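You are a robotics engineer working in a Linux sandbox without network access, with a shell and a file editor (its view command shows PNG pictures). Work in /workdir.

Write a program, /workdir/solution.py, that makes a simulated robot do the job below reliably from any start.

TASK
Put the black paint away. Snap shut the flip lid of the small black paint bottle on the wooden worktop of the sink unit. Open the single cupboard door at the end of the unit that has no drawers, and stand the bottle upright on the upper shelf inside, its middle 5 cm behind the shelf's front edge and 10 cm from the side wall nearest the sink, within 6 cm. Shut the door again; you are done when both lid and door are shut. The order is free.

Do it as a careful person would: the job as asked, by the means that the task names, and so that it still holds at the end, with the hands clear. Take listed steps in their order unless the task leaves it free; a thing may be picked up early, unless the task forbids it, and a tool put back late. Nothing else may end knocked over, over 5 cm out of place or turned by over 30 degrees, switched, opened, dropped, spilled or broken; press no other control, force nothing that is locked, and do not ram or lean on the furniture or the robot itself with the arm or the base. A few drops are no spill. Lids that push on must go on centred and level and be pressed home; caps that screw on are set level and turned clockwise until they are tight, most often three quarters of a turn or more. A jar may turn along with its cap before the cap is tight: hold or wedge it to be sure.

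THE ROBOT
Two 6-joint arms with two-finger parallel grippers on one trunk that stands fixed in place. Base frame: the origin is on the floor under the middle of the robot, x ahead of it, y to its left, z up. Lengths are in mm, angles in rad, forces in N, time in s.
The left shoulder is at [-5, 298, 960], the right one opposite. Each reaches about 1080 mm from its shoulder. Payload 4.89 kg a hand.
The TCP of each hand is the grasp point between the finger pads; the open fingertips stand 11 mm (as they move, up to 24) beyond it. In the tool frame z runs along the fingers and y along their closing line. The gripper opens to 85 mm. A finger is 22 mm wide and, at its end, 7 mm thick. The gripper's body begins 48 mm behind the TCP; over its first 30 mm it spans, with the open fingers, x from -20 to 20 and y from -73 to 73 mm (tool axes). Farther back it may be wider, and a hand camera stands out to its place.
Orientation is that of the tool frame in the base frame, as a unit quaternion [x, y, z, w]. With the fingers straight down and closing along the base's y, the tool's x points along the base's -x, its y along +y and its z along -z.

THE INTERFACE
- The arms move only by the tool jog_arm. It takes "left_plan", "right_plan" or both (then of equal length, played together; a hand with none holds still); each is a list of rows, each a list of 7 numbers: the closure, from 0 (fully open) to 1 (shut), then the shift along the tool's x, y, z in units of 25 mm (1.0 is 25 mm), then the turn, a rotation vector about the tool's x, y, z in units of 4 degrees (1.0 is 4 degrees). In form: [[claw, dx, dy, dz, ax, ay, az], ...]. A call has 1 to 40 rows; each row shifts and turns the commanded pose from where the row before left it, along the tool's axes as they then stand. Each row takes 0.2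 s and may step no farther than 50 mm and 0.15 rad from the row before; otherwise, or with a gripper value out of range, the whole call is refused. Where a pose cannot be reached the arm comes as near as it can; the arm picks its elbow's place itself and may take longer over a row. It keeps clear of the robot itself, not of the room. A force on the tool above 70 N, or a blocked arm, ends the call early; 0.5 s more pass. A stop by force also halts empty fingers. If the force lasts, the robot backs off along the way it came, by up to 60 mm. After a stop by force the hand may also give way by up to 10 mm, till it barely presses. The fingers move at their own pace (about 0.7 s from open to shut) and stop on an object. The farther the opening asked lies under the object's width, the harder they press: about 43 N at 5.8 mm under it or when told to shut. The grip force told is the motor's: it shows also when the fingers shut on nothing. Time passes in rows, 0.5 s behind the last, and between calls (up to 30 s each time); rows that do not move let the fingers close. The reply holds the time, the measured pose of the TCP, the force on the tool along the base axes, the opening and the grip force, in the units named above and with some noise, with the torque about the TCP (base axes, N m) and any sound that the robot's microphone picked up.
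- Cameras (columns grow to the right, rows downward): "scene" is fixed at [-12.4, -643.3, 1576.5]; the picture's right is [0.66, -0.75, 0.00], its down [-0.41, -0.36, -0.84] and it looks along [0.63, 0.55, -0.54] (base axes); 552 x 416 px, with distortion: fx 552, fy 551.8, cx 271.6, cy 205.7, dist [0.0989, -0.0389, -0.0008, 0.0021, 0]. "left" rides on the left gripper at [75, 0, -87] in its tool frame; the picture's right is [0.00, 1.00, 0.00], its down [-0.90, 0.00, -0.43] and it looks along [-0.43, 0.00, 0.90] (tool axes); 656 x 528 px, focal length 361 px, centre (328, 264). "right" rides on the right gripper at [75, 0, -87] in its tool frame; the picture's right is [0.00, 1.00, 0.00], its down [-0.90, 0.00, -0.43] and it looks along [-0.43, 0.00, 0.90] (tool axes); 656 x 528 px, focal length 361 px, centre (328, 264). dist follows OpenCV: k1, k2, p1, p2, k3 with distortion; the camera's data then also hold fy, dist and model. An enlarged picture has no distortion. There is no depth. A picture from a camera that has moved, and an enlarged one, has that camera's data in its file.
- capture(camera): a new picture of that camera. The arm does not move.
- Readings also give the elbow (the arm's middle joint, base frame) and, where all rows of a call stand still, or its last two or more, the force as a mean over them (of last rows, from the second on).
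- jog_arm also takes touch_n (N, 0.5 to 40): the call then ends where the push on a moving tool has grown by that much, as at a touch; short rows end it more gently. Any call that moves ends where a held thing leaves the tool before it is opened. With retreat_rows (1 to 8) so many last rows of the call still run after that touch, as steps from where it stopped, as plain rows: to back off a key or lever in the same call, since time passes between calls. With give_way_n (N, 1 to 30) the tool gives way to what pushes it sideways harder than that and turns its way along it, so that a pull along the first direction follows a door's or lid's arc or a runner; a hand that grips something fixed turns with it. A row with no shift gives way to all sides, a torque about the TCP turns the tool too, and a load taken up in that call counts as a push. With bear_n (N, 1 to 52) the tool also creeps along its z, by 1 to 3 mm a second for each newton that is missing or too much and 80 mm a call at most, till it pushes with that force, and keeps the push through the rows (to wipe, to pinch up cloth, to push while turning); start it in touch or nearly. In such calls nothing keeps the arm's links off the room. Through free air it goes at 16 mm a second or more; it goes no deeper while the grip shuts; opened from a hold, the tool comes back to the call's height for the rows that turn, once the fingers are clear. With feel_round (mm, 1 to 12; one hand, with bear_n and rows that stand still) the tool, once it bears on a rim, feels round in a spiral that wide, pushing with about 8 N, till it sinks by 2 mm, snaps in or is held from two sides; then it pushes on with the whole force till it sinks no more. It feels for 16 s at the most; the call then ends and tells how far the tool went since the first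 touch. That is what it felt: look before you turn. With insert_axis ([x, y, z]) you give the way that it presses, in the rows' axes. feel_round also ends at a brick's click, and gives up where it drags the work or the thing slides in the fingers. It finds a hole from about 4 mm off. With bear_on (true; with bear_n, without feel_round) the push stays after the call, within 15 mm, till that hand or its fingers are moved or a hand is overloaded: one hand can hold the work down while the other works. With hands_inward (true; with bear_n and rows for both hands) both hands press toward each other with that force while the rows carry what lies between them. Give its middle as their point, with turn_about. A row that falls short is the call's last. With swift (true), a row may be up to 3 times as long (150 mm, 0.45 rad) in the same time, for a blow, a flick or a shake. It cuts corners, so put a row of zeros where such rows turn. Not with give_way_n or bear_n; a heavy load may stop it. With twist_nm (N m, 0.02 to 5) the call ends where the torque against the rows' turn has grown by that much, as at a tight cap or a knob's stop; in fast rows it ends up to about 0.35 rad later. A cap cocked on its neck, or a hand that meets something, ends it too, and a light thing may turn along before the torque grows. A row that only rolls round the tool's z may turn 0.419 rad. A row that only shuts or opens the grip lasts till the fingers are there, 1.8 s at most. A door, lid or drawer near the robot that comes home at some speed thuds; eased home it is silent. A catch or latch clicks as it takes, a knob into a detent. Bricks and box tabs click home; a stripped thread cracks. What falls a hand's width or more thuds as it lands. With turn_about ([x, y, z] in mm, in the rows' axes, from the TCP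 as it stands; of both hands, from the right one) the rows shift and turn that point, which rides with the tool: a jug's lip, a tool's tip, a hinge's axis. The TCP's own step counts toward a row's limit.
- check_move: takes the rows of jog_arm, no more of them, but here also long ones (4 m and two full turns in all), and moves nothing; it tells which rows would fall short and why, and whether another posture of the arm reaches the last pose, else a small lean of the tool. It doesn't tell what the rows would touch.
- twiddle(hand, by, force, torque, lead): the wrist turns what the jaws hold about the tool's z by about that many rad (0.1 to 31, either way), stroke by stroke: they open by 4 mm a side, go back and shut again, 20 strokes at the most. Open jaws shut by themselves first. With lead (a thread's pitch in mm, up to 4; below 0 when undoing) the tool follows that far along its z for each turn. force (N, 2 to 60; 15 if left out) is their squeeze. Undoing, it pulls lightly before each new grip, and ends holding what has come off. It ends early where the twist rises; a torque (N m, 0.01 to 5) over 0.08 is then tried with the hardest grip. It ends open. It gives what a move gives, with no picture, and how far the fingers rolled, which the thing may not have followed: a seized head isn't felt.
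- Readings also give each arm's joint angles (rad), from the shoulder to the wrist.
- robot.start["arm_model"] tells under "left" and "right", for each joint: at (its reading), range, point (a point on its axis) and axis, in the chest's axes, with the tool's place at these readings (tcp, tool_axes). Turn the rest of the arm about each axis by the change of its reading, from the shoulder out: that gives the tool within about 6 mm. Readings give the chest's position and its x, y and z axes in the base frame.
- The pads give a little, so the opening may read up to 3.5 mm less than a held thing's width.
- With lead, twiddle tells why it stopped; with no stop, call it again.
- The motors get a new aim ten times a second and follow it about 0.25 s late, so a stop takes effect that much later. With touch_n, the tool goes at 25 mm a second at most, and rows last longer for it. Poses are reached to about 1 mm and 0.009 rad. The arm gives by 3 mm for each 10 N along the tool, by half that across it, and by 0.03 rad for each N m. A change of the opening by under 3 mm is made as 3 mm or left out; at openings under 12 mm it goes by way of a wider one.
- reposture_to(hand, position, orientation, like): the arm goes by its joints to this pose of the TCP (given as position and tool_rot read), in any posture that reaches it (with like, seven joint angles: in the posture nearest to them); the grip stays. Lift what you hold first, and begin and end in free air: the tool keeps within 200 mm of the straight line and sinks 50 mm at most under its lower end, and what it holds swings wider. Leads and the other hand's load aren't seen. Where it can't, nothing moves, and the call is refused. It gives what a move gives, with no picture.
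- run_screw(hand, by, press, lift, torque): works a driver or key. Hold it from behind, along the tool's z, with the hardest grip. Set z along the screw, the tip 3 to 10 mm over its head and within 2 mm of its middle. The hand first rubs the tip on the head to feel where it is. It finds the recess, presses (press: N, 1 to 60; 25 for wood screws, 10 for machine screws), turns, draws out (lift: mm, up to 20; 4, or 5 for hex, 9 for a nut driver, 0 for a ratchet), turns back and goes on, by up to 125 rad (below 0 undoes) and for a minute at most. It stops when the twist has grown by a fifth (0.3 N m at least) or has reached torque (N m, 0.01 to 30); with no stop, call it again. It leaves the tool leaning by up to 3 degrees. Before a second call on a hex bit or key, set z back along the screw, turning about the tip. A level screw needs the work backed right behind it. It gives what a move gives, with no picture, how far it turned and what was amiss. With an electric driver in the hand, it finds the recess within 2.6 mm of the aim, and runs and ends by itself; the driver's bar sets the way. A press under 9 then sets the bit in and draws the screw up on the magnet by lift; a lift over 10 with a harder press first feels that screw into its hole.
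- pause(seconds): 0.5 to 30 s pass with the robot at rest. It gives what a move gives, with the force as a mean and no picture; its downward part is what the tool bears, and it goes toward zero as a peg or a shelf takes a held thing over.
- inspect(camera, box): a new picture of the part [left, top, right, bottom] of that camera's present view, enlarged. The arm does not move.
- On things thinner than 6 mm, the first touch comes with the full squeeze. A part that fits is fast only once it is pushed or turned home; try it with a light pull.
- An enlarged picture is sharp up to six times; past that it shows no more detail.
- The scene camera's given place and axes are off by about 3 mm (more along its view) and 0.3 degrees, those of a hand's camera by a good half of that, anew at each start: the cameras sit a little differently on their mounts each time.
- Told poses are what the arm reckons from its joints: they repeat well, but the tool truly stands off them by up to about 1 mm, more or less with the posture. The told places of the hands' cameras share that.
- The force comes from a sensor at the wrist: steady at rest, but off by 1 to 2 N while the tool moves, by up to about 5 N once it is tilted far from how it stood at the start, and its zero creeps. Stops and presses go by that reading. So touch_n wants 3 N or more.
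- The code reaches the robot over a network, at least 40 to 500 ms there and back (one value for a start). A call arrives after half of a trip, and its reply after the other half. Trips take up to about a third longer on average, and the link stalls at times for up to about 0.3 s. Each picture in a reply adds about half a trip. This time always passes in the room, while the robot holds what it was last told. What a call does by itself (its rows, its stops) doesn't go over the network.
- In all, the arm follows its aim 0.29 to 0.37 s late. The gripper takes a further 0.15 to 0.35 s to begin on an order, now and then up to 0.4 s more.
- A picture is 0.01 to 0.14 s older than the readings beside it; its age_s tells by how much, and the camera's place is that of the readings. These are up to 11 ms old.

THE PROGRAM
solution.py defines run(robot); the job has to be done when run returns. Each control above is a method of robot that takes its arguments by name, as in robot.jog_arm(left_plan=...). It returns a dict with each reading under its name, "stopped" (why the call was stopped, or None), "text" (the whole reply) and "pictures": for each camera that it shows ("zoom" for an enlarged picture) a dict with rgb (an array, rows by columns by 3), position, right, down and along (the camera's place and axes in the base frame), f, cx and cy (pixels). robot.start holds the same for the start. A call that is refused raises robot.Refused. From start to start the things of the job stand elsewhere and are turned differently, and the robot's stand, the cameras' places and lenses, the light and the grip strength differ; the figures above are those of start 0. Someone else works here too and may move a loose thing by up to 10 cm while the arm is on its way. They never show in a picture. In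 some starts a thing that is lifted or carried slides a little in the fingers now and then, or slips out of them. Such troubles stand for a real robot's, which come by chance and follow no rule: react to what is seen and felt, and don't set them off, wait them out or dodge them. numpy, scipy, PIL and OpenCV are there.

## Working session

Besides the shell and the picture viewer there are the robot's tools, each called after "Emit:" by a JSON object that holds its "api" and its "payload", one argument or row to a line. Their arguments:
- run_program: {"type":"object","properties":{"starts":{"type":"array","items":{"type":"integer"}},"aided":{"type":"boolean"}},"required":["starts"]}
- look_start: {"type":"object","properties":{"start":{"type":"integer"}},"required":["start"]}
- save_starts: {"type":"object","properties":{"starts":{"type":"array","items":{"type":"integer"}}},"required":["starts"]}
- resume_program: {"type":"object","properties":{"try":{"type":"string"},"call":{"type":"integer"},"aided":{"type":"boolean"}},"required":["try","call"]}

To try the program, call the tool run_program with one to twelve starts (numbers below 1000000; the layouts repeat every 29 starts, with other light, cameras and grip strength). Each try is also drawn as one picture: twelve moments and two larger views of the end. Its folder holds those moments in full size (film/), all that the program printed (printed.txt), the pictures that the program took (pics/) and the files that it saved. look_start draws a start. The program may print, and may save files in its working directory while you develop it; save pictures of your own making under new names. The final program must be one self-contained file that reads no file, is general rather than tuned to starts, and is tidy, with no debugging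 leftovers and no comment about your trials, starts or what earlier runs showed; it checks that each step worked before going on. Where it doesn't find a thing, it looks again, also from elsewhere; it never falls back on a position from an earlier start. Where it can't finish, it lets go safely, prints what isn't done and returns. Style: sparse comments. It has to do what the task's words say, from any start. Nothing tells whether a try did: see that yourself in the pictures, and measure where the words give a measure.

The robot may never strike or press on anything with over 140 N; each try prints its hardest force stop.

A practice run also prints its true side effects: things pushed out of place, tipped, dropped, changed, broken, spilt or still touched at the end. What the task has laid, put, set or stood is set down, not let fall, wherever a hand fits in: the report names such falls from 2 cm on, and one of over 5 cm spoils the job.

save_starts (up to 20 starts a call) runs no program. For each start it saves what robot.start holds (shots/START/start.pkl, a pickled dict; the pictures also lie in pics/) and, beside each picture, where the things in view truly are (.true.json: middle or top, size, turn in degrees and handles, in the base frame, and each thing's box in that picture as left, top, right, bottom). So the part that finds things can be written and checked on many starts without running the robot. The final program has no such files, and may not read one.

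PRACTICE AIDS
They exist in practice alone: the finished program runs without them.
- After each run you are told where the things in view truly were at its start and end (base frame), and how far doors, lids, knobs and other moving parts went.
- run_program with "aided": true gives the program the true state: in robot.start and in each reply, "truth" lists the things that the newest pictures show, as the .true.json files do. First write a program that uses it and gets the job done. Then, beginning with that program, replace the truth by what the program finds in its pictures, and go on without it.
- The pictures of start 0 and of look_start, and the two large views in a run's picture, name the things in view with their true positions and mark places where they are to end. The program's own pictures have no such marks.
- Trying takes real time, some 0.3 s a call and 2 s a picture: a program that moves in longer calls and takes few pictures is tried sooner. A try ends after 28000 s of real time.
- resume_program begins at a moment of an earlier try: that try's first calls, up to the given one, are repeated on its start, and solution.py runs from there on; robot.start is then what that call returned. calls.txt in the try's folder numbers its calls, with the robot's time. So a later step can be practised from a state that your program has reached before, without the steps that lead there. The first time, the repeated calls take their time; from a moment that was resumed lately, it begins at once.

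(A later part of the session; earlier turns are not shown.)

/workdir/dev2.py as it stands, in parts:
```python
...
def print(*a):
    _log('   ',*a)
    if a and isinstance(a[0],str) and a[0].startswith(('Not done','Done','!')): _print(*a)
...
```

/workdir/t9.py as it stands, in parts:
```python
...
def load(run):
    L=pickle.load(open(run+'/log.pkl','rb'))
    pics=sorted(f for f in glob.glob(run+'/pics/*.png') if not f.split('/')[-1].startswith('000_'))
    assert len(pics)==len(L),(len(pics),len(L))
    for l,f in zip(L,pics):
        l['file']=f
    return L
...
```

```bash
cd /workdir && cat prog.py | sed -n '420,$p'
```

```text
    """Middle and bearing (foot to cap) of the bottle lying within halves (x, y) of centre; else None."""
    def poses(trials):
        axes = np.cos(np.radians(trials[:, 2:])) * X + np.sin(np.radians(trials[:, 2:])) * Y
        return centre + trials * [1., 1., 0.] + BODY_R * Z - MIDDLE * axes, axes

    def fit(trials):
        return bottle_outline(view, *poses(trials)) + 0.1 * lying_contrast(view, *poses(trials))

    trials = grid(span(halves[0], 6.), span(halves[1], 6.), np.arange(0., 360., 15.))
    contrast = np.hstack([lying_contrast(view, *poses(part)) for part in np.array_split(trials, 24)])
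    best, best_score = None, 0.38
    for _ in range(6):
        guess = trials[np.argmax(contrast)]
        found, score = climb(fit, guess, (9., 9., 16.), (1.5, 1.5, 4.), 3)
        if score > best_score and lying_contrast(view, *poses(found[None]))[0] > 0.3:
            best, best_score = (centre + found * [1., 1., 0.] + BODY_R * Z, found[2]), score
        contrast[np.linalg.norm((trials - guess) * [1., 1., 0.5], axis=1) < 15.] = 0.
    return best


def settle(view, foot):
    """The foot as this camera sees it, which takes up the error of its mount."""
    return climb(lambda feet: bottle_outline(view, feet, lowest=45.), foot, (5., 5., 4.), (1., 1., 1.), 3)[0]


def read_hinge(sights, hinges, angles):
    """The likeliest hinge bearing and lid angle in (view, foot) pairs."""
    trials = grid(hinges, angles)
    scores = sum(lid_outline(view, settle(view, foot), *trials.T) for view, foot in sights)
    return trials[np.argmax(scores)]


def read_hold(view, p, rot, height):
    """How high over its foot the bottle is held, and by how many degrees it leans away."""
    ahead = level(bearing(rot[:, 2]))

    def fit(trials):
        held, lean, forward, sideways = trials.T[:, :, None]
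        axes = np.cos(np.radians(lean)) * Z + np.sin(np.radians(lean)) * ahead
        feet = p + forward * ahead + sideways * rot[:, 1] - held * axes
        return bottle_outline(view, feet, axes) + 0.5 * shut_cap(view, feet, axes)

    best, score = climb(fit, (height + 12., 0., 0., 0.), (24., 24., 9., 3.), (2., 3., 3., 1.5), 3)
    return best[:2] if score > 0.5 else (height, 0.)


def read_door(view, unit):
    """The door's angle from its lit top edge; 0 while that is under the worktop."""
    angles = np.arange(6., 95., 0.2)
    turn = np.radians(unit.yaw - angles)[:, None, None]
    inward, outward = np.cos(turn) * X + np.sin(turn) * Y, np.sin(turn) * X - np.cos(turn) * Y
    line = unit.origin + DOOR_TOP * Z + np.linspace(240., 490., 26)[:, None] * outward
    outer, first, second, inner = (view.brightness(line + depth * inward)
                                   for depth in (-3., 3., DOOR_THICK - 3., DOOR_THICK + 3.))
    scores = np.nan_to_num(np.minimum(first - outer, second - inner)).mean(1)
    return float(angles[scores > 0.7 * scores.max()].mean()) if scores.max() > 0.08 else 0.


class Job:
    def __init__(self, robot):
        self.left, self.right = Hand(robot, "left"), Hand(robot, "right")
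        self.unit = None
        self.foot = None  # where the bottle was last seen standing
        self.held = None  # how high over its foot the right hand holds it
        self.sights = []
        self.lookouts = itertools.cycle(LOOKOUTS)
        self.door = self.ajar = 0.
        self.by_top_edge = False
        self.undone = {"shutting the lid", "shelving the bottle"}

    # Finding things

    def survey(self):
        for spot in (LEFT_REST, LEFT_REST + [20., -200., 40.], LEFT_REST + [60., 180., 0.]):
            self.left.go((spot, attitude(0., 80., 180.)))
            corner = find_corner(self.left.look())
            if corner is not None:
                break
        else:
            raise Failed("the end of the sink unit is not in sight")
        self.rest_left()
        self.unit = Unit(corner)
        self.unit = Unit(refine_front(self.overlook(LOOKOUTS[0]), corner))

    def change_posture(self, overhead):
        """The right wrist reaches down in one posture and ahead in the other."""
        hand = self.right
        if overhead == (hand.q[4] > 0.):
            return
        if hand.p[2] < RIGHT_TURN[2]:
            hand.go((np.r_[hand.p[:2], max(hand.p[2], TOP + 130.)], hand.rot), (RIGHT_TURN, hand.rot))
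        if overhead:
            hand.reposture(RIGHT_TURN + 60. * Z, attitude(0., 90., 180.), OVERHEAD_POSTURE)
        else:
            hand.reposture(RIGHT_TURN, attitude(0., 30.), AHEAD_POSTURE)

    def overlook(self, y):
        self.right.opening(85.)
        self.change_posture(overhead=False)
        self.right.go((self.unit.at(-260., y, 1130.), attitude(self.unit.yaw, 30.)))
        return self.right.look()

    def find_bottle(self):
        """Each look is from another side than the one before."""
        for y in itertools.islice(self.lookouts, len(LOOKOUTS)):
            view, area = self.overlook(y), (self.unit.at(150., y, TOP), (190., 330.))
            self.foot = find_standing(view, *area)
            if self.foot is not None:
                return
            lying = find_lying(view, *area)
            if lying is not None:
                return self.stand_up(lying[0])
        raise Failed("the bottle is not in sight")

    def rest_left(self):
        self.left.go((LEFT_REST, attitude(0., 80., 180.)))

    def rest_right(self):
        self.change_posture(overhead=False)
        self.right.go((self.unit.at(-230., -750., 1080.), attitude(self.unit.yaw, 25.)))

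    # Handling the bottle

    def lose(self, how):
        self.foot = self.held = None
        raise Lost(how)

    def close_in(self, heading, pitch, height):
        """Bring the open right hand round the bottle, provided that it stays where it was seen."""
        hand = self.right
        hand.opening(85.)
        far = before(self.foot, heading, pitch + 15., height + 15., 120.)
        self.sights = []
        for near in (False, True):
            hand.go(before(self.foot, heading, pitch, height + 5., 65.) if near else far)
            view = hand.look()
            foot = find_standing(view, self.foot, (40., 40.))
            if foot is None or np.linalg.norm(foot - self.foot) > 20.:
                hand.go(far)
                self.lose("the bottle is no longer where it was")
            self.foot = foot
            self.sights.append((view, foot))
        hand.go(before(self.foot, heading, pitch, height), step=25.)

    def clasp(self, width):
        if not 30. < self.right.grip(width) < 37.:
            self.back_off()
            self.lose("the fingers missed the bottle")

    def back_off(self):
        self.right.let_go(60., 110.)

    def check_hold(self):
        if self.right.width < 20. or (self.right.stopped and self.right.grip(0.) < 20.):
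            self.lose("the bottle slipped out of the fingers")
        if self.right.width < 30.:
            self.held = (CAP_FOOT + HINGE_Z) / 2.

    def carry(self, *poses, step=35.):
        """After a stop, go on by feel if the bottle is still held."""
        for pose in poses:
            try:
                self.right.go(pose, step=step)
            except Failed:
                self.check_hold()
                self.right.go(pose, step=step, touch_n=10.)
            self.check_hold()

    def pick_up(self, heading, pitch, height):
        self.close_in(heading, pitch, height)
        self.clasp(0.)
        self.held = height
        self.carry(before(self.foot, heading, pitch, height + 40.), step=15.)
        if self.held > SHOULDER:
            self.set_down(TOP)
            self.lose("the bottle slid down to its cap")

    def set_down(self, surface):
        """Lower the bottle until it stands, and let go."""
        hand = self.right
        p, rot = hand.aim
        for _ in range(3):
            last = hand.p[2]
            touched = not hand.follow([(np.r_[p[:2], surface + self.held - 15.], rot)], step=3., touch_n=5.)
            self.check_hold()
            if hand.p[2] < surface + self.held + 5. or hand.p[2] > last - 2.:
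                break
        if not touched:
            raise Failed("nothing bears the bottle")
        self.foot, self.held = np.r_[hand.p[:2], surface], None
        self.back_off()

    def front_spot(self, near):
        return self.unit.at(45. - OVERHANG, np.clip(self.unit.local(near)[1], -600., -480.), TOP)

    def bring_near(self, deepest):
        """Move the bottle to the worktop's front strip unless it is there."""
        if self.foot is None:
            self.find_bottle()
        x, y, _ = self.unit.local(self.foot)
        if x + OVERHANG > deepest or not -670. < y < -430.:
            heading = bearing(self.foot - self.right.base)
            self.pick_up(heading, 22., 50.)
            self.carry(before(self.front_spot(self.foot), heading, 22., 90.))
            self.set_down(TOP)

    def stand_up(self, middle):
        """Take the fallen bottle from above, its cap toward the camera, and tip it up on the front strip."""
        hand = self.right
        plane = bearing(middle - hand.base) - WRIST_OFFSET

        def above(lean, roll, back):
            rot = attitude(plane, 90. - lean, roll)
            return middle - (SHALLOW + back) * rot[:, 2], rot

        def rolling(start, end):
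            return [above(30., roll, 170.) for roll in np.linspace(start, end, 3)]

        self.change_posture(overhead=True)
        hand.go(above(25., 180., 180.))
        lying = find_lying(hand.look(), middle - BODY_R * Z, (72., 72.))
        if lying is None:
            self.lose("the fallen bottle is not where it seemed to be")
        middle, roll = lying[0], np.clip((plane - lying[1]) % 360., *ROLL_RANGE)
        for lean in (0., 12., 22.):
            if hand.reaches(*above(lean, roll, 55.)):
                break
        else:
            raise Failed("the fallen bottle is out of reach")
        hand.opening(54.)
        hand.go(*rolling(180., roll), above(lean, roll, 45.))
        hand.follow([above(lean, roll, 0.)], step=5., touch_n=6.)
        self.clasp(0.)
        self.held = MIDDLE
        spot, end = self.front_spot(middle), ROLL_RANGE[int(roll > 180.)]
        upright = attitude(plane, -lean * np.cos(np.radians(roll)), end)
        self.carry(above(lean, roll, 45.), *rolling(roll, end), (spot + 110. * Z - SHALLOW * upright[:, 2], upright))
        self.set_down(TOP)
        self.foot, middle = spot, spot + 40. * Z
        hand.go(*rolling(end, 180.))
        self.change_posture(overhead=False)

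    # The lid

    def face_hinge(self, want, low, high):
        """Turn the bottle where it stands, stroke by stroke, and hold it; gives the hinge's bearing."""
        hand = self.right
        self.close_in(high - 20., 15., 52.)
        hinge, angle = read_hinge(self.sights, np.arange(0., 360., 3.), LID_ANGLES)
        for _ in range(7):
            turn = wrap(want - hinge)
            stroke = np.clip(turn, low - high, high - low) if abs(turn) > 12. else 0.
            start = high - max(stroke, 0.)
            hand.go(before(self.foot, start, 15., 52.))
            self.clasp(29.)
            if stroke:
                hand.follow([before(self.foot, start + stroke, 15., 52.)], turn=0.1)
            sight = hand.look(), np.r_[hand.p[:2], TOP]
            hinge, angle = read_hinge([sight], hinge + stroke + span(30., 2.), [angle])
            if abs(wrap(want - hinge)) <= 14. and stroke >= 0.:
                self.foot = sight[1]
                return hinge
            hand.grip(65.)
        raise Failed("the bottle does not turn")

    def fold_lid(self, hinge):
        """With shut fingers, sweep the lid round its hinge and press it home; True if it clicked."""
        hand = self.left
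        front = -level(hinge)
        pivot = self.foot + HINGE_Z * Z - HINGE_R * front
        for pitch in range(70, 39, -5):
            rot = attitude(bearing(front), pitch, -90.)
            if hand.reaches(pivot + 30. * front + 20. * Z - TIP * rot[:, 2], rot):
                break
        else:
            raise Failed("the left hand does not reach the lid")

        def behind(deg, radius, gap):
            along, normal = (spin(-deg, np.cross(Z, front)) @ v for v in (front, Z))
            lift = LID_THICK + gap + FINGER * abs(normal @ rot[:, 1])
            return pivot + radius * along + lift * normal - TIP * rot[:, 2], rot

        over = pivot + 23. * front + 12. * Z - TIP * rot[:, 2] + FINGER * np.sign(rot[2, 1]) * rot[:, 1]
        ready = behind(115., 19., 25.)[0]
        away = ready - 100. * front + 80. * Z
        hand.opening(0.)
        hand.go((away, rot), (ready + 15. * Z, rot))
        sweep = [behind(deg, 25. - 0.06 * deg, 2.) for deg in range(110, 19, -10)]
        hand.follow([behind(115., 19., 6.), *sweep, (over, rot)], step=6.)
        clicked = hand.clicked
        hand.follow([(over - 30. * Z, rot)], step=2., touch_n=40.)
        clicked |= hand.clicked
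        hand.follow([(hand.p + 40. * Z, rot), (away, rot)])
        return clicked or hand.clicked

    def shut_lid(self):
        self.bring_near(85.)
        ahead = bearing(self.foot - self.right.base)
        hinge = self.face_hinge(bearing(self.left.base - self.foot) - 5., ahead - 48., ahead + 28.)
        for _ in range(3):
            clicked = self.fold_lid(hinge)
            _, angle = read_hinge([(self.right.look(), self.foot)], [hinge], np.arange(0., 121., 2.))
            if angle <= (6. if clicked else 2.):
                self.undone.discard("shutting the lid")
                return self.back_off()
        raise Failed("the lid does not snap shut")

    # The door

    def take(self, grasp, thickness, squeeze):
        hand = self.left
        p, rot = self.unit.swung(self.door, *grasp)
        hand.go((p - 70. * rot[:, 2], rot), (p - 30. * rot[:, 2], rot))
        hand.follow([(p, rot)], touch_n=10.)
        return abs(hand.grip(squeeze) - thickness) < 3.5

    def swing(self, grasp, goal):
        """Lead the door to goal degrees, giving way to its arc, and slowly near the catch."""
        angles = np.r_[np.arange(0., 4., 0.5), np.arange(4., 40., 2.), np.arange(40., 95., 3.)]
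        low, high = sorted((self.door, goal))
        between = angles[(angles > low + 0.3) & (angles < high - 0.3)][::1 if goal > self.door else -1]
        self.left.follow([self.unit.swung(deg, *grasp) for deg in (*between, goal)], give_way_n=10.)
        self.door = wrap(bearing(grasp[0]) - bearing(self.unit.local(self.left.p)))

    def look_down_on_door(self):
        self.left.opening(85.)
        self.left.go(self.unit.swung(self.ajar, TOP_EDGE[0] + 90. * Z, TOP_EDGE[1]))
        self.door = read_door(self.left.look(), self.unit)

    def leave_top_edge(self):
        self.by_top_edge = False
        self.left.let_go(85., 90.)
        self.look_down_on_door()

    def down_to_handle(self):
        self.left.opening(55.)
        self.left.go(self.unit.swung(max(self.door, self.ajar), *OVER_HANDLE))

    def up_from_handle(self):
        self.left.let_go(55., 70.)
        self.left.go(self.unit.swung(max(self.door, self.ajar), *OVER_HANDLE))
        self.look_down_on_door()

    def open_door(self):
        """Pull it ajar by the handle; from there on the hand has room only at its top edge."""
        room = self.unit.origin[0] - ROBOT_FRONT
        wide = min(80., np.degrees(np.arcsin(min(1., room / DOOR_WIDTH))))
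        self.ajar = min(36., wide / 2.)
        for _ in range(3):
            self.down_to_handle()
            if self.take(HANDLE, BAR_WIDTH, 0.):
                self.undone.add("shutting the door")
                self.swing(HANDLE, self.ajar)
            self.up_from_handle()
            if self.door > self.ajar - 6.:
                break
        else:
            raise Failed("the door does not open")
        for _ in range(3):
            self.by_top_edge = self.take(TOP_EDGE, DOOR_THICK, 14.)
            if self.by_top_edge:
                self.swing(TOP_EDGE, wide)
                if self.door > wide - 8. and self.left.width > DOOR_THICK - 2.:
                    return
            self.leave_top_edge()
        raise Failed("the door does not open wide")

    def shut_door(self):
        hand = self.left
        self.swing(TOP_EDGE, self.ajar)
        self.leave_top_edge()
        for push in (10., 25., 40.):
            self.down_to_handle()
            if self.take(HANDLE, BAR_WIDTH, 0.):
                self.swing(HANDLE, 0.)
                clicked = hand.clicked
                hand.follow([(hand.p + 25. * self.unit.rot[:, 0], hand.rot)], step=2., touch_n=push)
                gap = BAR[0] - self.unit.local(hand.p)[0]
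                if gap < (12. if clicked or hand.clicked else 6.) and (clicked or hand.clicked or push > 20.):
                    self.undone.discard("shutting the door")
            self.up_from_handle()
            if self.door:
                self.undone.add("shutting the door")
            elif "shutting the door" not in self.undone:
                return self.rest_left()
        raise Failed("the door does not shut")

    # The shelf

    def place_pose(self, goal, lean):
        """Where to stand a bottle that leans in the fingers, within the arm's reach and room."""
        pitch = float(np.clip(3. - lean, -15., 15.)) if abs(lean) > 6. else 3.
        nearer = max(0., 2.2 * (pitch - 10.5))
        for dx, dy in ((0., 0.), (8., 5.), (12., 15.), (16., 26.), (22., 34.)):
            spot = goal - self.unit.rot @ [max(dx, nearer), dy, 0.]
            for heading in self.unit.yaw + np.array([12., 20.]):
                if all(self.right.reaches(*before(spot, heading, pitch, up)) for up in (40., 100.)):
                    return spot, heading, pitch
        if pitch != 3.:
            return self.place_pose(goal, 0.)
        raise Failed("the place on the shelf is out of reach")

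    def shelve(self):
        hand, unit = self.right, self.unit
        goal = unit.at(SHELF_FRONT + 50., SIDE_WALL + 100., SHELF_Z)
        self.bring_near(62.)
        self.pick_up(unit.yaw + 10., 3., 42.)
        _, y, z = unit.local(hand.p)
        try:
            self.carry((unit.at(-125., y, z), hand.aim[1]), before(goal, unit.yaw + 12., 3., 90., 205.))
            lean = 0.
            for clearance in (35., 20.):
                self.held, more = read_hold(hand.look(), hand.p, hand.rot, self.held)
                lean = more + 3. - np.degrees(np.arcsin(-hand.rot[2, 2]))
                spot, heading, pitch = self.place_pose(goal, lean)
                self.carry(before(spot, heading, pitch, self.held + clearance), step=25.)
            self.set_down(SHELF_Z)
        except Lost:
            if unit.local(hand.p)[0] < SHELF_FRONT:
                self.withdraw()
                raise
            self.back_off()
        self.check_shelf(goal)
        self.withdraw()

    def check_shelf(self, goal):
        hand = self.right
        for shift in ([0., 0., 0.], [-40., 25., 50.]):
            hand.opening(85.)
            hand.go((hand.p + self.unit.rot @ shift, hand.rot))
            foot = find_standing(hand.look(), goal, (80., 80.))
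            if foot is not None and np.linalg.norm(foot - goal) < 55.:
                return self.undone.discard("shelving the bottle")
        raise Failed("the bottle does not stand in its place")

    def withdraw(self):
        """Take the right hand out of the cupboard and up past the worktop's edge."""
        hand, unit = self.right, self.unit
        x, y, z = unit.local(hand.p)
        if z < TOP:
            hand.go((unit.at(min(x, -150.), min(y, -430.), z + 20.), hand.rot),
                    (unit.at(-200., -600., TOP + 90.), hand.rot))

    # The whole

    def persist(self, step):
        for _ in range(5):
            with contextlib.suppress(Lost):
                return step()
        raise Failed("the bottle keeps getting away")

    def work(self):
        self.survey()
        self.persist(self.shut_lid)
        self.rest_right()
        self.open_door()
        self.persist(self.shelve)
        self.rest_right()
        self.shut_door()

    def free_right(self):
        """Put down on the worktop what the hand still holds, and draw it back."""
        hand = self.right
        if self.held is not None:
            self.withdraw()
            spot = self.front_spot(hand.p)
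            self.carry((np.r_[hand.p[:2], TOP + 130.], hand.rot), (spot + 130. * Z, hand.rot))
            hand.follow([(spot + 25. * Z, hand.rot)], step=4., touch_n=5.)
        if hand.width < 50.:
            self.back_off()
        self.withdraw()
        self.rest_right()

    def wind_up(self, troubles):
        if self.unit is None:
            return
        with contextlib.suppress(*troubles):
            self.free_right()
            if self.by_top_edge:
                self.shut_door()
        with contextlib.suppress(*troubles):
            if self.left.width < 50.:
                self.left.let_go(55., 70.)


def run(robot):
    job, troubles = Job(robot), (Failed, robot.Refused)
    try:
        job.work()
        print("Done: lid shut, bottle on the shelf, door shut.")
    except troubles as trouble:
        job.wind_up(troubles)
        print(f"Not done: {', '.join(sorted(job.undone))} ({trouble}).")
```

```bash
cd /workdir && cat dev2.py rep2.py t9.py mont.py; ls; ls runs | tail -30
```

```text
import pickle, time, inspect as _insp
_print=print
def _log(*a):
    with open('log.txt','a') as f: _print(*a,file=f)
def print(*a):
    _log('   ',*a)
    if a and isinstance(a[0],str) and a[0].startswith(('Not done','Done','!')): _print(*a)
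def _tap(name):
    fn=globals()[name]
    def f(*a):
        r=fn(*a); print(name,_insp.stack(0)[1].function,r,*([a[1]] if name=='find_standing' else [])); return r
    globals()[name]=f
for _n in ('find_standing','find_lying','read_hinge','read_hold','read_door','refine_front'): _tap(_n)
_lose=Job.lose
def _l(self,how):
    print('! lost:',how,self.unit.local(self.right.p)); _lose(self,how)
Job.lose=_l
class _Spy:
    def __init__(s,robot):
        s._r=robot; s.start=robot.start; s.Refused=robot.Refused; s._n=0; s._log=[]; s._t=time.process_time()
    def __getattr__(s,name):
        def f(**k):
            cpu=time.process_time()-s._t
            r=getattr(s._r,name)(**k); s._n+=1; s._t=time.process_time()
            fn=[x.function for x in _insp.stack(0)[1:] if x.function not in('send','follow','go','run','<module>','look','<listcomp>','_run_code','_run_module_as_main')][:2]
            cpu=f' cpu{cpu:.1f}' if cpu>1 else ''
            if name in('capture','inspect'):
                p=list(r['pictures'].values())[0]
                s._log.append(dict(call=s._n,cam=k['camera'],fn=fn,pic={a:b for a,b in p.items() if a!='rgb'},last=getattr(s,'_last',None)))
                pickle.dump(s._log,open('log.pkl','wb'))
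                _log(f'#{s._n} pic{len(s._log)} {k["camera"]}',*fn,cpu)
            elif 'left_position' in r:
                s._last={a:b for a,b in r.items() if a.startswith(('left','right'))}
                h=k.get('hand') or ('left' if 'left_plan' in k else 'right')
                ex=[l[:130] for l in r['text'].split('\n') if not l.startswith(('left_','right_','chest','clock')) and 'joints allow' not in l]
                _log(f'#{s._n}',*fn,h[0],r['clock'],r[h+'_position'],'F',r[h+'_contact_force'],'w',r[h+'_gripper_width'],r[h+'_gripper_force'],*ex,cpu)
            return r
        return f
_run=run
def run(robot):
    np.set_printoptions(precision=1,suppress=True,linewidth=200)
    _run(_Spy(robot))
import sys,glob,re,numpy as np
for r in sorted(glob.glob(f'runs/{sys.argv[1]}_*'),key=lambda s:int(s.split('start')[1])):
    t=open(r+'/log.txt').read().replace('float64','')
    num=lambda l:np.array([float(x) for x in re.findall(r'-?\d+\.?\d*(?:e-?\d+)?',l)])
    L=t.split('\n'); g=lambda k:[num(l) for l in L if l.startswith('    '+k)]
    sh=g('find_standing check_shelf'); u=g('refine_front')[0]
    print(r[5:],'hinge',(u[:2]+[42,-23]).round(),'hold',[f'{h[0]:.0f}/{h[1]:.0f}' for h in g('read_hold')],'lid',[f'{l[1]:.0f}' for l in g('read_hinge shut_lid')],'strokes',len(g('read_hinge face'))-1,
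      'clk',t.count('heard: click'),'shelf',[(s[:3]-s[3:])[:2].round(0).tolist() for s in sh if len(s)==6],'door',[round(float(x[0])) for x in g('read_door')],'reach',t.count('out of reach'),set(re.findall(r'heard: (?!click )[a-z, ]+',t)) or '',[l.strip() for l in L if l.startswith(('    !','    Not'))] or '')
import pickle,glob,numpy as np,sys,re
from PIL import Image
def load(run):
    L=pickle.load(open(run+'/log.pkl','rb'))
    pics=sorted(f for f in glob.glob(run+'/pics/*.png') if not f.split('/')[-1].startswith('000_'))
    assert len(pics)==len(L),(len(pics),len(L))
    for l,f in zip(L,pics):
        l['file']=f
    return L
if __name__=='__main__':
    for r in sorted(glob.glob('runs/013_*')+glob.glob('runs/014_*')):
        L=load(r)
        print(r,[(l['file'].split('/')[-1][:3],l['fn'][0]) for l in L if l['fn'][0] in('overlook','sighted','stand_up')][2:])
import sys
from PIL import Image, ImageDraw
out=sys.argv[1]; cols=int(sys.argv[2]); w=int(sys.argv[3]); fs=sys.argv[4:]
h=int(w*0.805)
W=Image.new('RGB',(cols*w,((len(fs)+cols-1)//cols)*h))
for i,f in enumerate(fs):
    im=Image.open(f).convert('RGB'); s=min(w/im.width,h/im.height); im=im.resize((int(im.width*s),int(im.height*s)),Image.LANCZOS)
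    ImageDraw.Draw(im).text((3,3),f.replace('runs/','').replace('pics/',''),fill=(255,255,0))
    W.paste(im,((i%cols)*w,(i//cols)*h))
W.save(out)
an.py
an2.py
data.py
dev2.py
exp.py
final.py
geo.py
kin.py
lib0.py
mk.sh
mkv.sh
mont.py
ov.py
ov2.py
pics
prog.py
rep.py
rep2.py
runs
shots
solution.py
src
src_bak_013
src_bak_017
start0
summ.py
t1.py
t10.py
t11.py
t12.py
t13.py
t14.py
t2.py
t3.py
t4.py
t5.py
t6.py
t7.py
t8.py
t9.py
v.py
017_start12
017_start15
017_start16
017_start2
017_start3
017_start5
018_start87
018_start88
018_start89
018_start90
018_start91
018_start92
018_start93
018_start94
018_start95
018_start96
018_start97
018_start98
019_start290004
019_start290008
019_start2912
019_start2913
019_start2914
019_start2915
019_start2916
019_start2917
019_start2918
019_start2919
019_start580011
019_start870003
```

```bash
cd /workdir && cat runs/019_start580011/log.txt | cut -c1-230
```

```text
#1 survey work l 2.2 [539.9, 381.0, 1250.8] F [0.8, -0.6, -0.3] w 85.3 0.1 
#2 pic1 left survey work 
#3 rest_left survey l 4.2 [540.4, 379.3, 1249.4] F [0.5, -0.2, 0.0] w 85.3 0.1 
#4 change_posture overlook r 6.0 [429.8, -229.8, 1200.1] F [0.7, -0.2, -0.1] w 85.3 0.2 
#5 reposture change_posture r 10.9 [429.9, -229.7, 1200.6] F [-3.3, -2.6, -2.4] w 85.3 0.0 
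#6 overlook survey r 12.8 [605.1, -203.3, 1128.4] F [-3.5, -2.6, -2.0] w 85.3 0.1 
#7 overlook survey r 13.8 [604.5, -202.5, 1130.3] F [-3.2, -2.9, -2.8] w 85.3 0.0 
#8 pic2 right overlook survey 
    refine_front survey [830.7 379.9  -0.3]
#9 overlook find_bottle r 15.3 [610.0, -202.2, 1129.7] F [-3.2, -2.9, -2.9] w 85.3 0.1 
#10 pic3 right overlook find_bottle 
    find_standing find_bottle [ 892.1 -183.2  910. ] [1019.6 -204.1  910. ]
#11 close_in face_hinge r 17.7 [796.8, -225.2, 1037.1] F [-3.6, -0.7, -1.9] w 85.3 0.0 
#12 pic4 right close_in face_hinge 
    find_standing close_in [ 887.6 -183.1  910. ] [ 892.1 -183.2  910. ]
#13 close_in face_hinge r 19.6 [830.2, -208.3, 983.9] F [-3.3, -2.0, -2.9] w 85.3 0.0 
#14 pic5 right close_in face_hinge 
    find_standing close_in [ 887.5 -182.9  910. ] [ 887.6 -183.1  910. ]
#15 close_in face_hinge r 21.5 [887.3, -183.4, 961.5] F [-4.1, -2.1, -2.8] w 85.3 0.1 
    read_hinge face_hinge [162. 110.]
#16 face_hinge shut_lid r 23.0 [888.0, -182.5, 961.8] F [-2.2, -1.1, -2.5] w 85.3 0.2 
#17 grip clasp r 25.6 [888.1, -183.0, 962.1] F [-2.4, -0.5, -2.6] w 32.8 15.3 
#18 face_hinge shut_lid r 27.3 [887.1, -183.6, 962.7] F [-3.1, -2.4, -2.8] w 32.8 16.5 
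#19 pic6 right face_hinge shut_lid 
    read_hinge face_hinge [137.1 110. ]
#20 grip face_hinge r 29.3 [887.1, -183.6, 962.7] F [-2.9, -1.9, -2.8] w 65.2 0.0 
#21 face_hinge shut_lid r 31.0 [887.3, -182.5, 962.2] F [-2.4, -1.1, -3.1] w 65.2 0.0 
#22 grip clasp r 33.3 [887.5, -182.8, 962.0] F [-2.7, -0.7, -2.5] w 32.5 12.0 
#23 pic7 right face_hinge shut_lid 
    read_hinge face_hinge [139.1 110. ]
#24 fold_lid shut_lid l 39.0 [834.1, -137.8, 1040.8] F [1.7, 0.0, 0.5] w 0.0 32.7 
#25 fold_lid shut_lid l 43.2 [887.2, -182.6, 1040.3] F [1.7, -0.7, 0.1] w 0.0 32.6 
#26 fold_lid shut_lid l 47.2 [887.6, -183.0, 1028.0] F [8.5, -6.0, 24.9] w 0.0 32.8 heard: click 
#27 fold_lid shut_lid l 50.1 [759.8, -73.1, 1090.8] F [2.0, -0.1, -0.2] w 0.0 32.2 
#28 pic8 right shut_lid persist 
    read_hinge shut_lid [139.1   0. ]
#29 grip let_go r 51.9 [887.3, -183.0, 962.1] F [-2.1, -0.6, -2.4] w 60.0 0.1 
#30 let_go back_off r 53.8 [811.4, -257.9, 990.5] F [-2.1, -0.5, -2.8] w 60.0 0.1 
#31 rest_right work r 56.1 [638.6, -392.9, 1078.2] F [-3.4, -3.2, -2.6] w 60.0 0.0 
#32 rest_right work r 57.2 [638.7, -392.7, 1080.4] F [-3.3, -2.7, -2.6] w 60.0 0.1 
#33 down_to_handle open_door l 60.7 [546.1, 95.3, 978.6] F [1.6, -0.8, 0.3] w 55.1 0.1 
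#34 take open_door l 64.4 [813.2, -106.7, 752.1] F [1.5, -1.1, -0.9] w 55.1 0.1 
#35 take open_door l 66.5 [831.7, -107.2, 728.2] F [1.4, -1.0, -0.6] w 55.1 0.0 
#36 grip take l 68.3 [832.0, -105.7, 728.1] F [0.5, 2.0, 0.2] w 11.6 41.9 
#37 swing open_door l 74.0 [565.3, 4.3, 728.4] F [-1.3, -4.8, -0.1] w 11.6 41.9 
#38 grip let_go l 76.3 [565.1, 4.4, 728.4] F [1.5, -0.3, 0.2] w 55.1 0.1 
#39 let_go up_from_handle l 78.0 [530.9, 33.0, 781.6] F [1.5, -1.4, 0.2] w 55.1 0.0 
#40 let_go up_from_handle l 79.0 [529.3, 31.3, 782.6] F [1.6, -0.2, 0.2] w 55.1 0.1 
#41 up_from_handle open_door l 81.0 [546.0, 95.5, 977.9] F [1.4, -0.7, -0.3] w 55.1 0.0 
#42 look_down_on_door up_from_handle l 84.5 [702.7, 109.6, 948.9] F [-0.1, 0.4, 0.9] w 85.3 0.0 
#43 pic9 left look_down_on_door up_from_handle 
    read_door look_down_on_door 36.50000000000003
#44 take open_door l 86.2 [699.2, 110.9, 888.9] F [0.0, -0.3, 1.1] w 85.3 0.0 
#45 take open_door l 88.3 [699.9, 111.1, 859.4] F [0.1, 0.0, 0.2] w 85.3 0.1 
#46 grip take l 91.0 [699.6, 111.3, 859.6] F [-0.3, 0.4, -0.2] w 18.0 16.5 
#47 swing open_door l 95.2 [576.2, 296.6, 859.9] F [-8.6, -1.3, 4.9] w 18.0 16.7 
#48 close_in pick_up r 97.3 [775.2, -201.1, 1003.5] F [-3.4, -3.4, -2.7] w 84.7 0.1 
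#49 pic10 right close_in pick_up 
    find_standing close_in [ 888.9 -184.   910. ] [ 887.5 -182.8  910. ]
#50 close_in pick_up r 99.2 [825.4, -195.3, 960.9] F [-3.7, -3.3, -3.8] w 84.7 0.0 
#51 pic11 right close_in pick_up 
    find_standing close_in [ 888.9 -183.9  910. ] [ 888.9 -184.   910. ]
#52 close_in pick_up r 101.1 [887.7, -183.4, 952.0] F [-4.2, -3.0, -3.5] w 84.7 0.0 
#53 grip clasp r 103.0 [887.6, -183.9, 951.7] F [-4.2, -3.3, -3.7] w 31.3 42.0 
#54 carry pick_up r 104.5 [889.2, -184.3, 991.5] F [-4.0, -3.0, -4.9] w 31.6 25.1 
#55 carry shelve r 107.2 [745.5, -183.2, 992.2] F [-3.8, -3.1, -4.2] w 31.3 41.5 
#56 carry shelve r 110.5 [750.0, -68.5, 620.4] F [-3.6, -2.8, -4.5] w 31.3 41.6 
#57 carry shelve r 111.6 [752.4, -68.9, 620.6] F [-3.6, -2.8, -4.4] w 31.3 42.0 
#58 pic12 right shelve persist 
    read_hold shelve [ 49.  -12.8]
#59 carry shelve r 115.0 [942.6, -25.7, 605.0] F [-3.8, -2.3, -4.1] w 31.3 42.2 
#60 pic13 right shelve persist 
    read_hold shelve [72.5 22.5]
#61 carry shelve r 117.8 [952.2, -26.7, 613.3] F [-3.3, -3.2, -5.3] w 31.3 42.4 
#62 set_down shelve r 121.1 [952.7, -26.5, 576.4] F [-3.1, -2.8, -5.0] w 31.3 41.6 
#63 withdraw free_right r 125.1 [668.2, -242.8, 999.8] F [-3.7, -3.4, -5.6] w 31.3 42.4 
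#64 carry free_right r 126.4 [667.3, -242.5, 1039.7] F [-3.8, -3.2, -5.8] w 31.3 41.5 
#65 carry free_right r 129.3 [872.5, -245.2, 1040.2] F [-3.6, -3.7, -5.0] w 31.3 42.1 
#66 carry free_right r 130.4 [872.5, -242.7, 1040.4] F [-3.9, -3.3, -5.5] w 31.3 41.9 
#67 free_right wind_up r 135.3 [872.5, -242.6, 967.2] F [-3.4, -3.3, -4.2] w 31.3 42.1 stopped in row 21 (right hand): the force on the tool changed by as much as was asked; the commanded pose now lies on the row's li 
#68 grip let_go r 137.2 [872.4, -242.7, 967.3] F [-3.5, -3.4, -4.3] w 60.3 0.1 
#69 let_go back_off r 139.1 [765.7, -264.7, 953.1] F [-3.7, -2.9, -4.3] w 60.3 0.1 heard: thud 
#70 rest_right free_right r 141.0 [638.4, -393.0, 1079.3] F [-3.5, -2.0, -2.6] w 60.3 0.1 heard: thud 
#71 swing shut_door l 145.1 [702.8, 110.8, 859.0] F [-1.1, 3.4, 3.2] w 18.0 20.3 
#72 grip let_go l 147.6 [702.8, 110.6, 858.9] F [-0.6, 0.7, -0.3] w 85.3 0.0 
#73 let_go leave_top_edge l 149.2 [701.8, 109.5, 948.2] F [0.4, -0.1, 0.1] w 85.3 0.1 
#74 let_go leave_top_edge l 150.3 [703.0, 109.0, 949.1] F [0.6, -0.3, 0.4] w 85.3 0.1 
#75 look_down_on_door leave_top_edge l 151.4 [702.8, 110.6, 948.8] F [0.9, -0.7, -0.2] w 85.3 0.1 
#76 pic14 left look_down_on_door leave_top_edge 
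    read_door look_down_on_door 35.80000000000003
#77 down_to_handle shut_door l 155.3 [546.0, 94.2, 976.9] F [1.1, 0.1, 0.0] w 55.1 0.1 
#78 take shut_door l 157.3 [552.4, 14.6, 751.4] F [1.9, -0.3, -0.5] w 55.1 0.0 
#79 take shut_door l 159.4 [568.6, 4.2, 727.9] F [1.8, -1.2, 0.7] w 55.1 0.0 
#80 grip take l 161.5 [567.3, 2.8, 728.2] F [-1.5, -4.8, 0.0] w 11.6 42.4 
#81 swing shut_door l 167.2 [829.1, -105.7, 728.0] F [-5.6, 1.7, -0.4] w 11.6 42.2 heard: click 
#82 shut_door wind_up l 168.7 [829.1, -105.7, 728.0] F [2.5, -0.9, -0.6] w 11.6 42.1 stopped in row 4 (left hand): the force on the tool changed by as much as was asked; the commanded pose now lies on the row's line 
#83 grip let_go l 170.3 [829.3, -105.7, 728.8] F [1.6, -1.3, -1.1] w 54.8 0.1 
#84 let_go up_from_handle l 171.9 [784.0, -105.8, 783.0] F [1.6, -1.3, 0.1] w 54.8 0.0 
#85 up_from_handle shut_door l 174.8 [546.8, 95.7, 976.9] F [0.7, -0.1, -0.1] w 54.8 0.1 
#86 look_down_on_door up_from_handle l 178.2 [702.0, 109.9, 948.0] F [0.9, 0.7, 0.4] w 84.7 0.1 
#87 pic15 left look_down_on_door up_from_handle 
    read_door look_down_on_door 0.0
#88 rest_left shut_door l 181.5 [540.2, 381.8, 1250.1] F [0.6, 0.2, -0.5] w 84.7 0.1 
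#89 rest_left shut_door l 182.6 [541.0, 379.1, 1249.9] F [0.9, 0.5, -0.7] w 84.7 0.0 
    Not done: shelving the bottle (nothing bears the bottle).
```

```bash
cd /workdir && grep -n -E "fold_lid|shut_lid|face_hinge" runs/019_start290008/log.txt | cut -c1-260; python rep2.py 018; python rep2.py 019
```

```text
11:#9 close_in face_hinge r 14.8 [655.0, -205.5, 1037.3] F [1.4, -0.1, 1.5] w 85.2 0.0 
12:#10 pic4 right close_in face_hinge 
14:#11 close_in face_hinge r 16.9 [689.3, -186.0, 983.4] F [2.0, -0.3, 1.9] w 85.2 0.0 
15:#12 pic5 right close_in face_hinge 
17:#13 close_in face_hinge r 18.9 [744.5, -155.1, 962.0] F [1.9, -0.7, 0.9] w 85.2 0.2 
18:    read_hinge face_hinge [306. 110.]
19:#14 face_hinge shut_lid r 20.4 [743.6, -155.8, 962.2] F [1.0, -1.1, 1.2] w 85.2 0.1 
21:#16 face_hinge shut_lid r 26.9 [744.1, -155.4, 962.5] F [2.1, 2.2, 2.2] w 33.3 14.8 
22:#17 pic6 right face_hinge shut_lid 
23:    read_hinge face_hinge [228. 110.]
24:#18 grip face_hinge r 29.2 [744.3, -155.2, 962.4] F [2.0, 1.9, 1.9] w 65.7 0.0 
25:#19 face_hinge shut_lid r 32.3 [743.6, -154.7, 961.8] F [1.3, -0.9, 0.3] w 65.7 0.0 
27:#21 face_hinge shut_lid r 38.2 [744.1, -154.6, 962.3] F [2.6, 1.7, 2.1] w 33.3 17.5 
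28:#22 pic7 right face_hinge shut_lid 
29:    read_hinge face_hinge [154. 110.]
30:#23 grip face_hinge r 40.3 [744.4, -154.6, 962.3] F [2.6, 2.0, 2.2] w 65.7 0.1 
31:#24 face_hinge shut_lid r 43.4 [743.3, -154.7, 962.0] F [1.2, -0.9, 1.0] w 65.7 0.1 
33:#26 face_hinge shut_lid r 47.8 [744.6, -155.7, 962.3] F [2.2, -0.2, 1.4] w 33.3 15.4 
34:#27 pic8 right face_hinge shut_lid 
35:    read_hinge face_hinge [135. 110.]
36:#28 grip face_hinge r 50.3 [744.6, -155.6, 962.4] F [2.2, -0.2, 1.3] w 64.8 0.0 
37:#29 face_hinge shut_lid r 51.8 [744.2, -154.3, 961.9] F [0.9, -1.1, 0.7] w 64.8 0.0 
39:#31 pic9 right face_hinge shut_lid 
40:    read_hinge face_hinge [137. 110.]
41:#32 fold_lid shut_lid l 60.5 [696.4, -112.1, 1041.5] F [-1.1, -0.1, 0.2] w 0.0 26.0 
42:#33 fold_lid shut_lid l 62.5 [697.7, -111.5, 1043.9] F [-0.1, -0.1, -0.1] w 0.0 25.8 
43:#34 fold_lid shut_lid l 66.6 [750.3, -159.6, 1041.3] F [-1.1, 0.0, 0.8] w 0.0 26.2 
44:#35 fold_lid shut_lid l 70.5 [751.7, -160.9, 1030.5] F [7.1, -6.3, 28.4] w 0.0 25.5 
45:#36 fold_lid shut_lid l 73.3 [625.2, -42.9, 1095.5] F [-0.5, -1.1, 0.2] w 0.0 25.3 
46:#37 pic10 right shut_lid persist 
47:    read_hinge shut_lid [137.  96.]
48:#38 fold_lid shut_lid l 76.4 [697.8, -110.4, 1044.4] F [-0.3, -0.4, 0.7] w 0.0 25.9 
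49:#39 fold_lid shut_lid l 80.5 [750.3, -159.6, 1042.1] F [-0.3, 0.2, 0.1] w 0.0 25.8 
50:#40 fold_lid shut_lid l 84.6 [752.2, -161.2, 1030.4] F [3.2, -3.5, 28.0] w 0.0 25.9 
51:#41 fold_lid shut_lid l 87.4 [625.9, -44.8, 1092.9] F [-0.5, -0.9, 0.9] w 0.0 25.9 
52:#42 pic11 right shut_lid persist 
53:    read_hinge shut_lid [137.  94.]
54:#43 fold_lid shut_lid l 90.5 [697.5, -109.9, 1045.2] F [-0.4, -0.6, -0.4] w 0.0 25.9 
55:#44 fold_lid shut_lid l 91.5 [698.5, -111.8, 1044.1] F [-1.4, -0.1, 0.0] w 0.0 25.7 
56:#45 fold_lid shut_lid l 95.7 [749.9, -159.6, 1041.2] F [-1.1, 0.4, 0.4] w 0.0 25.5 
57:#46 fold_lid shut_lid l 99.6 [750.3, -161.2, 1029.6] F [1.6, -3.3, 25.3] w 0.0 25.5 heard: click 
58:#47 fold_lid shut_lid l 101.5 [626.8, -42.9, 1095.8] F [-0.3, -0.2, -0.2] w 0.0 25.9 
59:#48 pic12 right shut_lid persist 
60:    read_hinge shut_lid [137.   0.]
018_start87 hinge [720. 407.] hold ['42/-1', '42/-1'] lid ['0'] strokes 2 clk 2 shelf [[2.0, -0.0]] door [36, 36, 0] reach 0  
018_start88 hinge [718. 406.] hold ['42/-1', '42/-1'] lid ['0'] strokes 2 clk 2 shelf [[-1.0, 1.0]] door [36, 36, 0] reach 0  
018_start89 hinge [767. 357.] hold ['43/-2', '43/0'] lid ['0'] strokes 2 clk 2 shelf [[-3.0, 0.0]] door [36, 36, 0] reach 0  
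018_start90 hinge [769. 456.] hold ['43/0', '42/-1'] lid ['0'] strokes 2 clk 2 shelf [[-2.0, 0.0]] door [36, 36, 0] reach 0  
018_start91 hinge [770. 408.] hold ['42/2', '40/-2'] lid ['0'] strokes 4 clk 2 shelf [[0.0, 1.0]] door [36, 36, 0] reach 0  
018_start92 hinge [719. 408.] hold ['44/0', '45/0'] lid ['0'] strokes 2 clk 2 shelf [[-4.0, 0.0]] door [36, 36, 0] reach 0  
018_start93 hinge [767. 406.] hold ['44/2', '43/0'] lid ['2'] strokes 3 clk 2 shelf [[-4.0, -4.0]] door [36, 36, 0] reach 0  
018_start94 hinge [769. 407.] hold ['40/-1', '41/-1'] lid ['0'] strokes 2 clk 2 shelf [[3.0, -1.0]] door [36, 36, 0] reach 0  
018_start95 hinge [720. 308.] hold ['44/0', '43/0'] lid ['0'] strokes 4 clk 2 shelf [[-2.0, 0.0]] door [36, 36, 0] reach 0  
018_start96 hinge [766. 406.] hold ['44/-1', '44/-1'] lid ['2'] strokes 1 clk 2 shelf [[-6.0, -1.0]] door [36, 36, 0] reach 0  
018_start97 hinge [768. 356.] hold ['52/-4', '51/-3'] lid ['0'] strokes 3 clk 2 shelf [[-10.0, -2.0]] door [36, 36, 0] reach 0  
018_start98 hinge [870. 355.] hold ['49/-4', '50/-4'] lid ['0'] strokes 2 clk 2 shelf [[1.0, 1.0]] door [36, 36, 0] reach 0  
019_start2912 hinge [720. 305.] hold ['40/-1', '40/-1'] lid ['0'] strokes 2 clk 2 shelf [[3.0, -0.0]] door [36, 36, 0] reach 0  
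019_start2913 hinge [769. 359.] hold ['44/6', '42/0'] lid ['0'] strokes 2 clk 2 shelf [[0.0, 1.0]] door [36, 36, 0] reach 0  
019_start2914 hinge [720. 356.] hold ['42/-1', '42/0'] lid ['2'] strokes 2 clk 2 shelf [[-2.0, -2.0]] door [36, 36, 0] reach 0  
019_start2915 hinge [769. 406.] hold ['43/2', '42/-1'] lid ['2'] strokes 3 clk 2 shelf [[-1.0, 0.0]] door [36, 36, 0] reach 0  
019_start2916 hinge [720. 308.] hold ['46/4', '44/-1'] lid ['0'] strokes 1 clk 2 shelf [[-8.0, 0.0]] door [36, 36, 0] reach 0  
019_start2917 hinge [768. 459.] hold ['42/-1', '44/2'] lid ['0'] strokes 3 clk 2 shelf [[-2.0, -1.0]] door [36, 36, 0] reach 0  
019_start2918 hinge [771. 404.] hold ['42/0', '40/2'] lid ['0'] strokes 2 clk 2 shelf [[2.0, -1.0]] door [36, 36, 0] reach 0  
019_start2919 hinge [719. 304.] hold ['43/-1', '43/-1'] lid ['0'] strokes 3 clk 2 shelf [[-4.0, -1.0]] door [36, 36, 0] reach 0  
019_start290004 hinge [768. 408.] hold ['42/-1', '42/0'] lid ['0'] strokes 4 clk 2 shelf [[-1.0, -0.0]] door [36, 36, 0] reach 0  
019_start290008 hinge [720. 307.] hold ['40/-3', '40/-2'] lid ['96', '94', '0'] strokes 4 clk 2 shelf [[2.0, -0.0]] door [37, 36, 0] reach 0  
019_start580011 hinge [873. 357.] hold ['49/-13', '72/22'] lid ['0'] strokes 2 clk 2 shelf [] door [37, 36, 0] reach 0 {'heard: thud '} ['Not done: shelving the bottle (nothing bears the bottle).']
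019_start870003 hinge [768. 459.] hold ['47/2', '46/-1'] lid ['0'] strokes 2 clk 2 shelf [[-2.0, -1.0]] door [36, 36, 0] reach 0  
```

```bash
cd /workdir && ls runs/019_start580011 runs/019_start580011/pics runs/019_start580011/film; python - <<'E'
import t9
L=t9.load('runs/019_start580011')
for l in L: print(l['file'],l['fn'],l['call'])
E
python mont.py /tmp/m.png 2 656 runs/019_start580011/pics/074*.png runs/019_start580011/pics/077*.png; cat runs/019_start580011/calls.txt | sed -n 45,70p | cut -c1-200
```

```text
runs/019_start580011:
calls.txt
film
film.png
log.pkl
log.txt
pics
printed.txt
solution.py

runs/019_start580011/film:
00_0s.png
01_13s.png
02_29s.png
03_47s.png
04_61s.png
05_74s.png
06_95s.png
07_107s.png
08_121s.png
09_137s.png
10_167s.png
11_183s.png

runs/019_start580011/pics:
000_left.json
000_left.png
000_right.json
000_right.png
000_scene.json
000_scene.png
002_left.json
002_left.png
010_right.json
010_right.png
012_right.json
012_right.png
014_right.json
014_right.png
017_right.json
017_right.png
023_right.json
023_right.png
028_right.json
028_right.png
035_right.json
035_right.png
055_left.json
055_left.png
063_right.json
063_right.png
065_right.json
065_right.png
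074_right.json
074_right.png
077_right.json
077_right.png
097_left.json
097_left.png
111_left.json
111_left.png
runs/019_start580011/pics/002_left.png ['survey', 'work'] 2
runs/019_start580011/pics/010_right.png ['overlook', 'survey'] 8
runs/019_start580011/pics/012_right.png ['overlook', 'find_bottle'] 10
runs/019_start580011/pics/014_right.png ['close_in', 'face_hinge'] 12
runs/019_start580011/pics/017_right.png ['close_in', 'face_hinge'] 14
runs/019_start580011/pics/023_right.png ['face_hinge', 'shut_lid'] 19
runs/019_start580011/pics/028_right.png ['face_hinge', 'shut_lid'] 23
runs/019_start580011/pics/035_right.png ['shut_lid', 'persist'] 28
runs/019_start580011/pics/055_left.png ['look_down_on_door', 'up_from_handle'] 43
runs/019_start580011/pics/063_right.png ['close_in', 'pick_up'] 49
runs/019_start580011/pics/065_right.png ['close_in', 'pick_up'] 51
runs/019_start580011/pics/074_right.png ['shelve', 'persist'] 58
runs/019_start580011/pics/077_right.png ['shelve', 'persist'] 60
runs/019_start580011/pics/097_left.png ['look_down_on_door', 'leave_top_edge'] 76
runs/019_start580011/pics/111_left.png ['look_down_on_door', 'up_from_handle'] 87
45 88.3 s jog_arm
46 91.0 s jog_arm
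47 95.2 s jog_arm
48 97.3 s jog_arm
49 97.5 s capture
50 99.2 s jog_arm
51 99.4 s capture
52 101.1 s jog_arm
53 103.0 s jog_arm
54 104.5 s jog_arm
55 107.2 s jog_arm
56 110.5 s jog_arm
57 111.6 s jog_arm
58 111.8 s capture
59 115.0 s jog_arm
60 115.2 s capture
61 117.8 s jog_arm
62 121.1 s jog_arm
63 125.1 s jog_arm
64 126.4 s jog_arm
65 129.3 s jog_arm
66 130.4 s jog_arm
67 135.3 s jog_arm
68 137.2 s jog_arm
69 139.1 s jog_arm
70 141.0 s jog_arm
```

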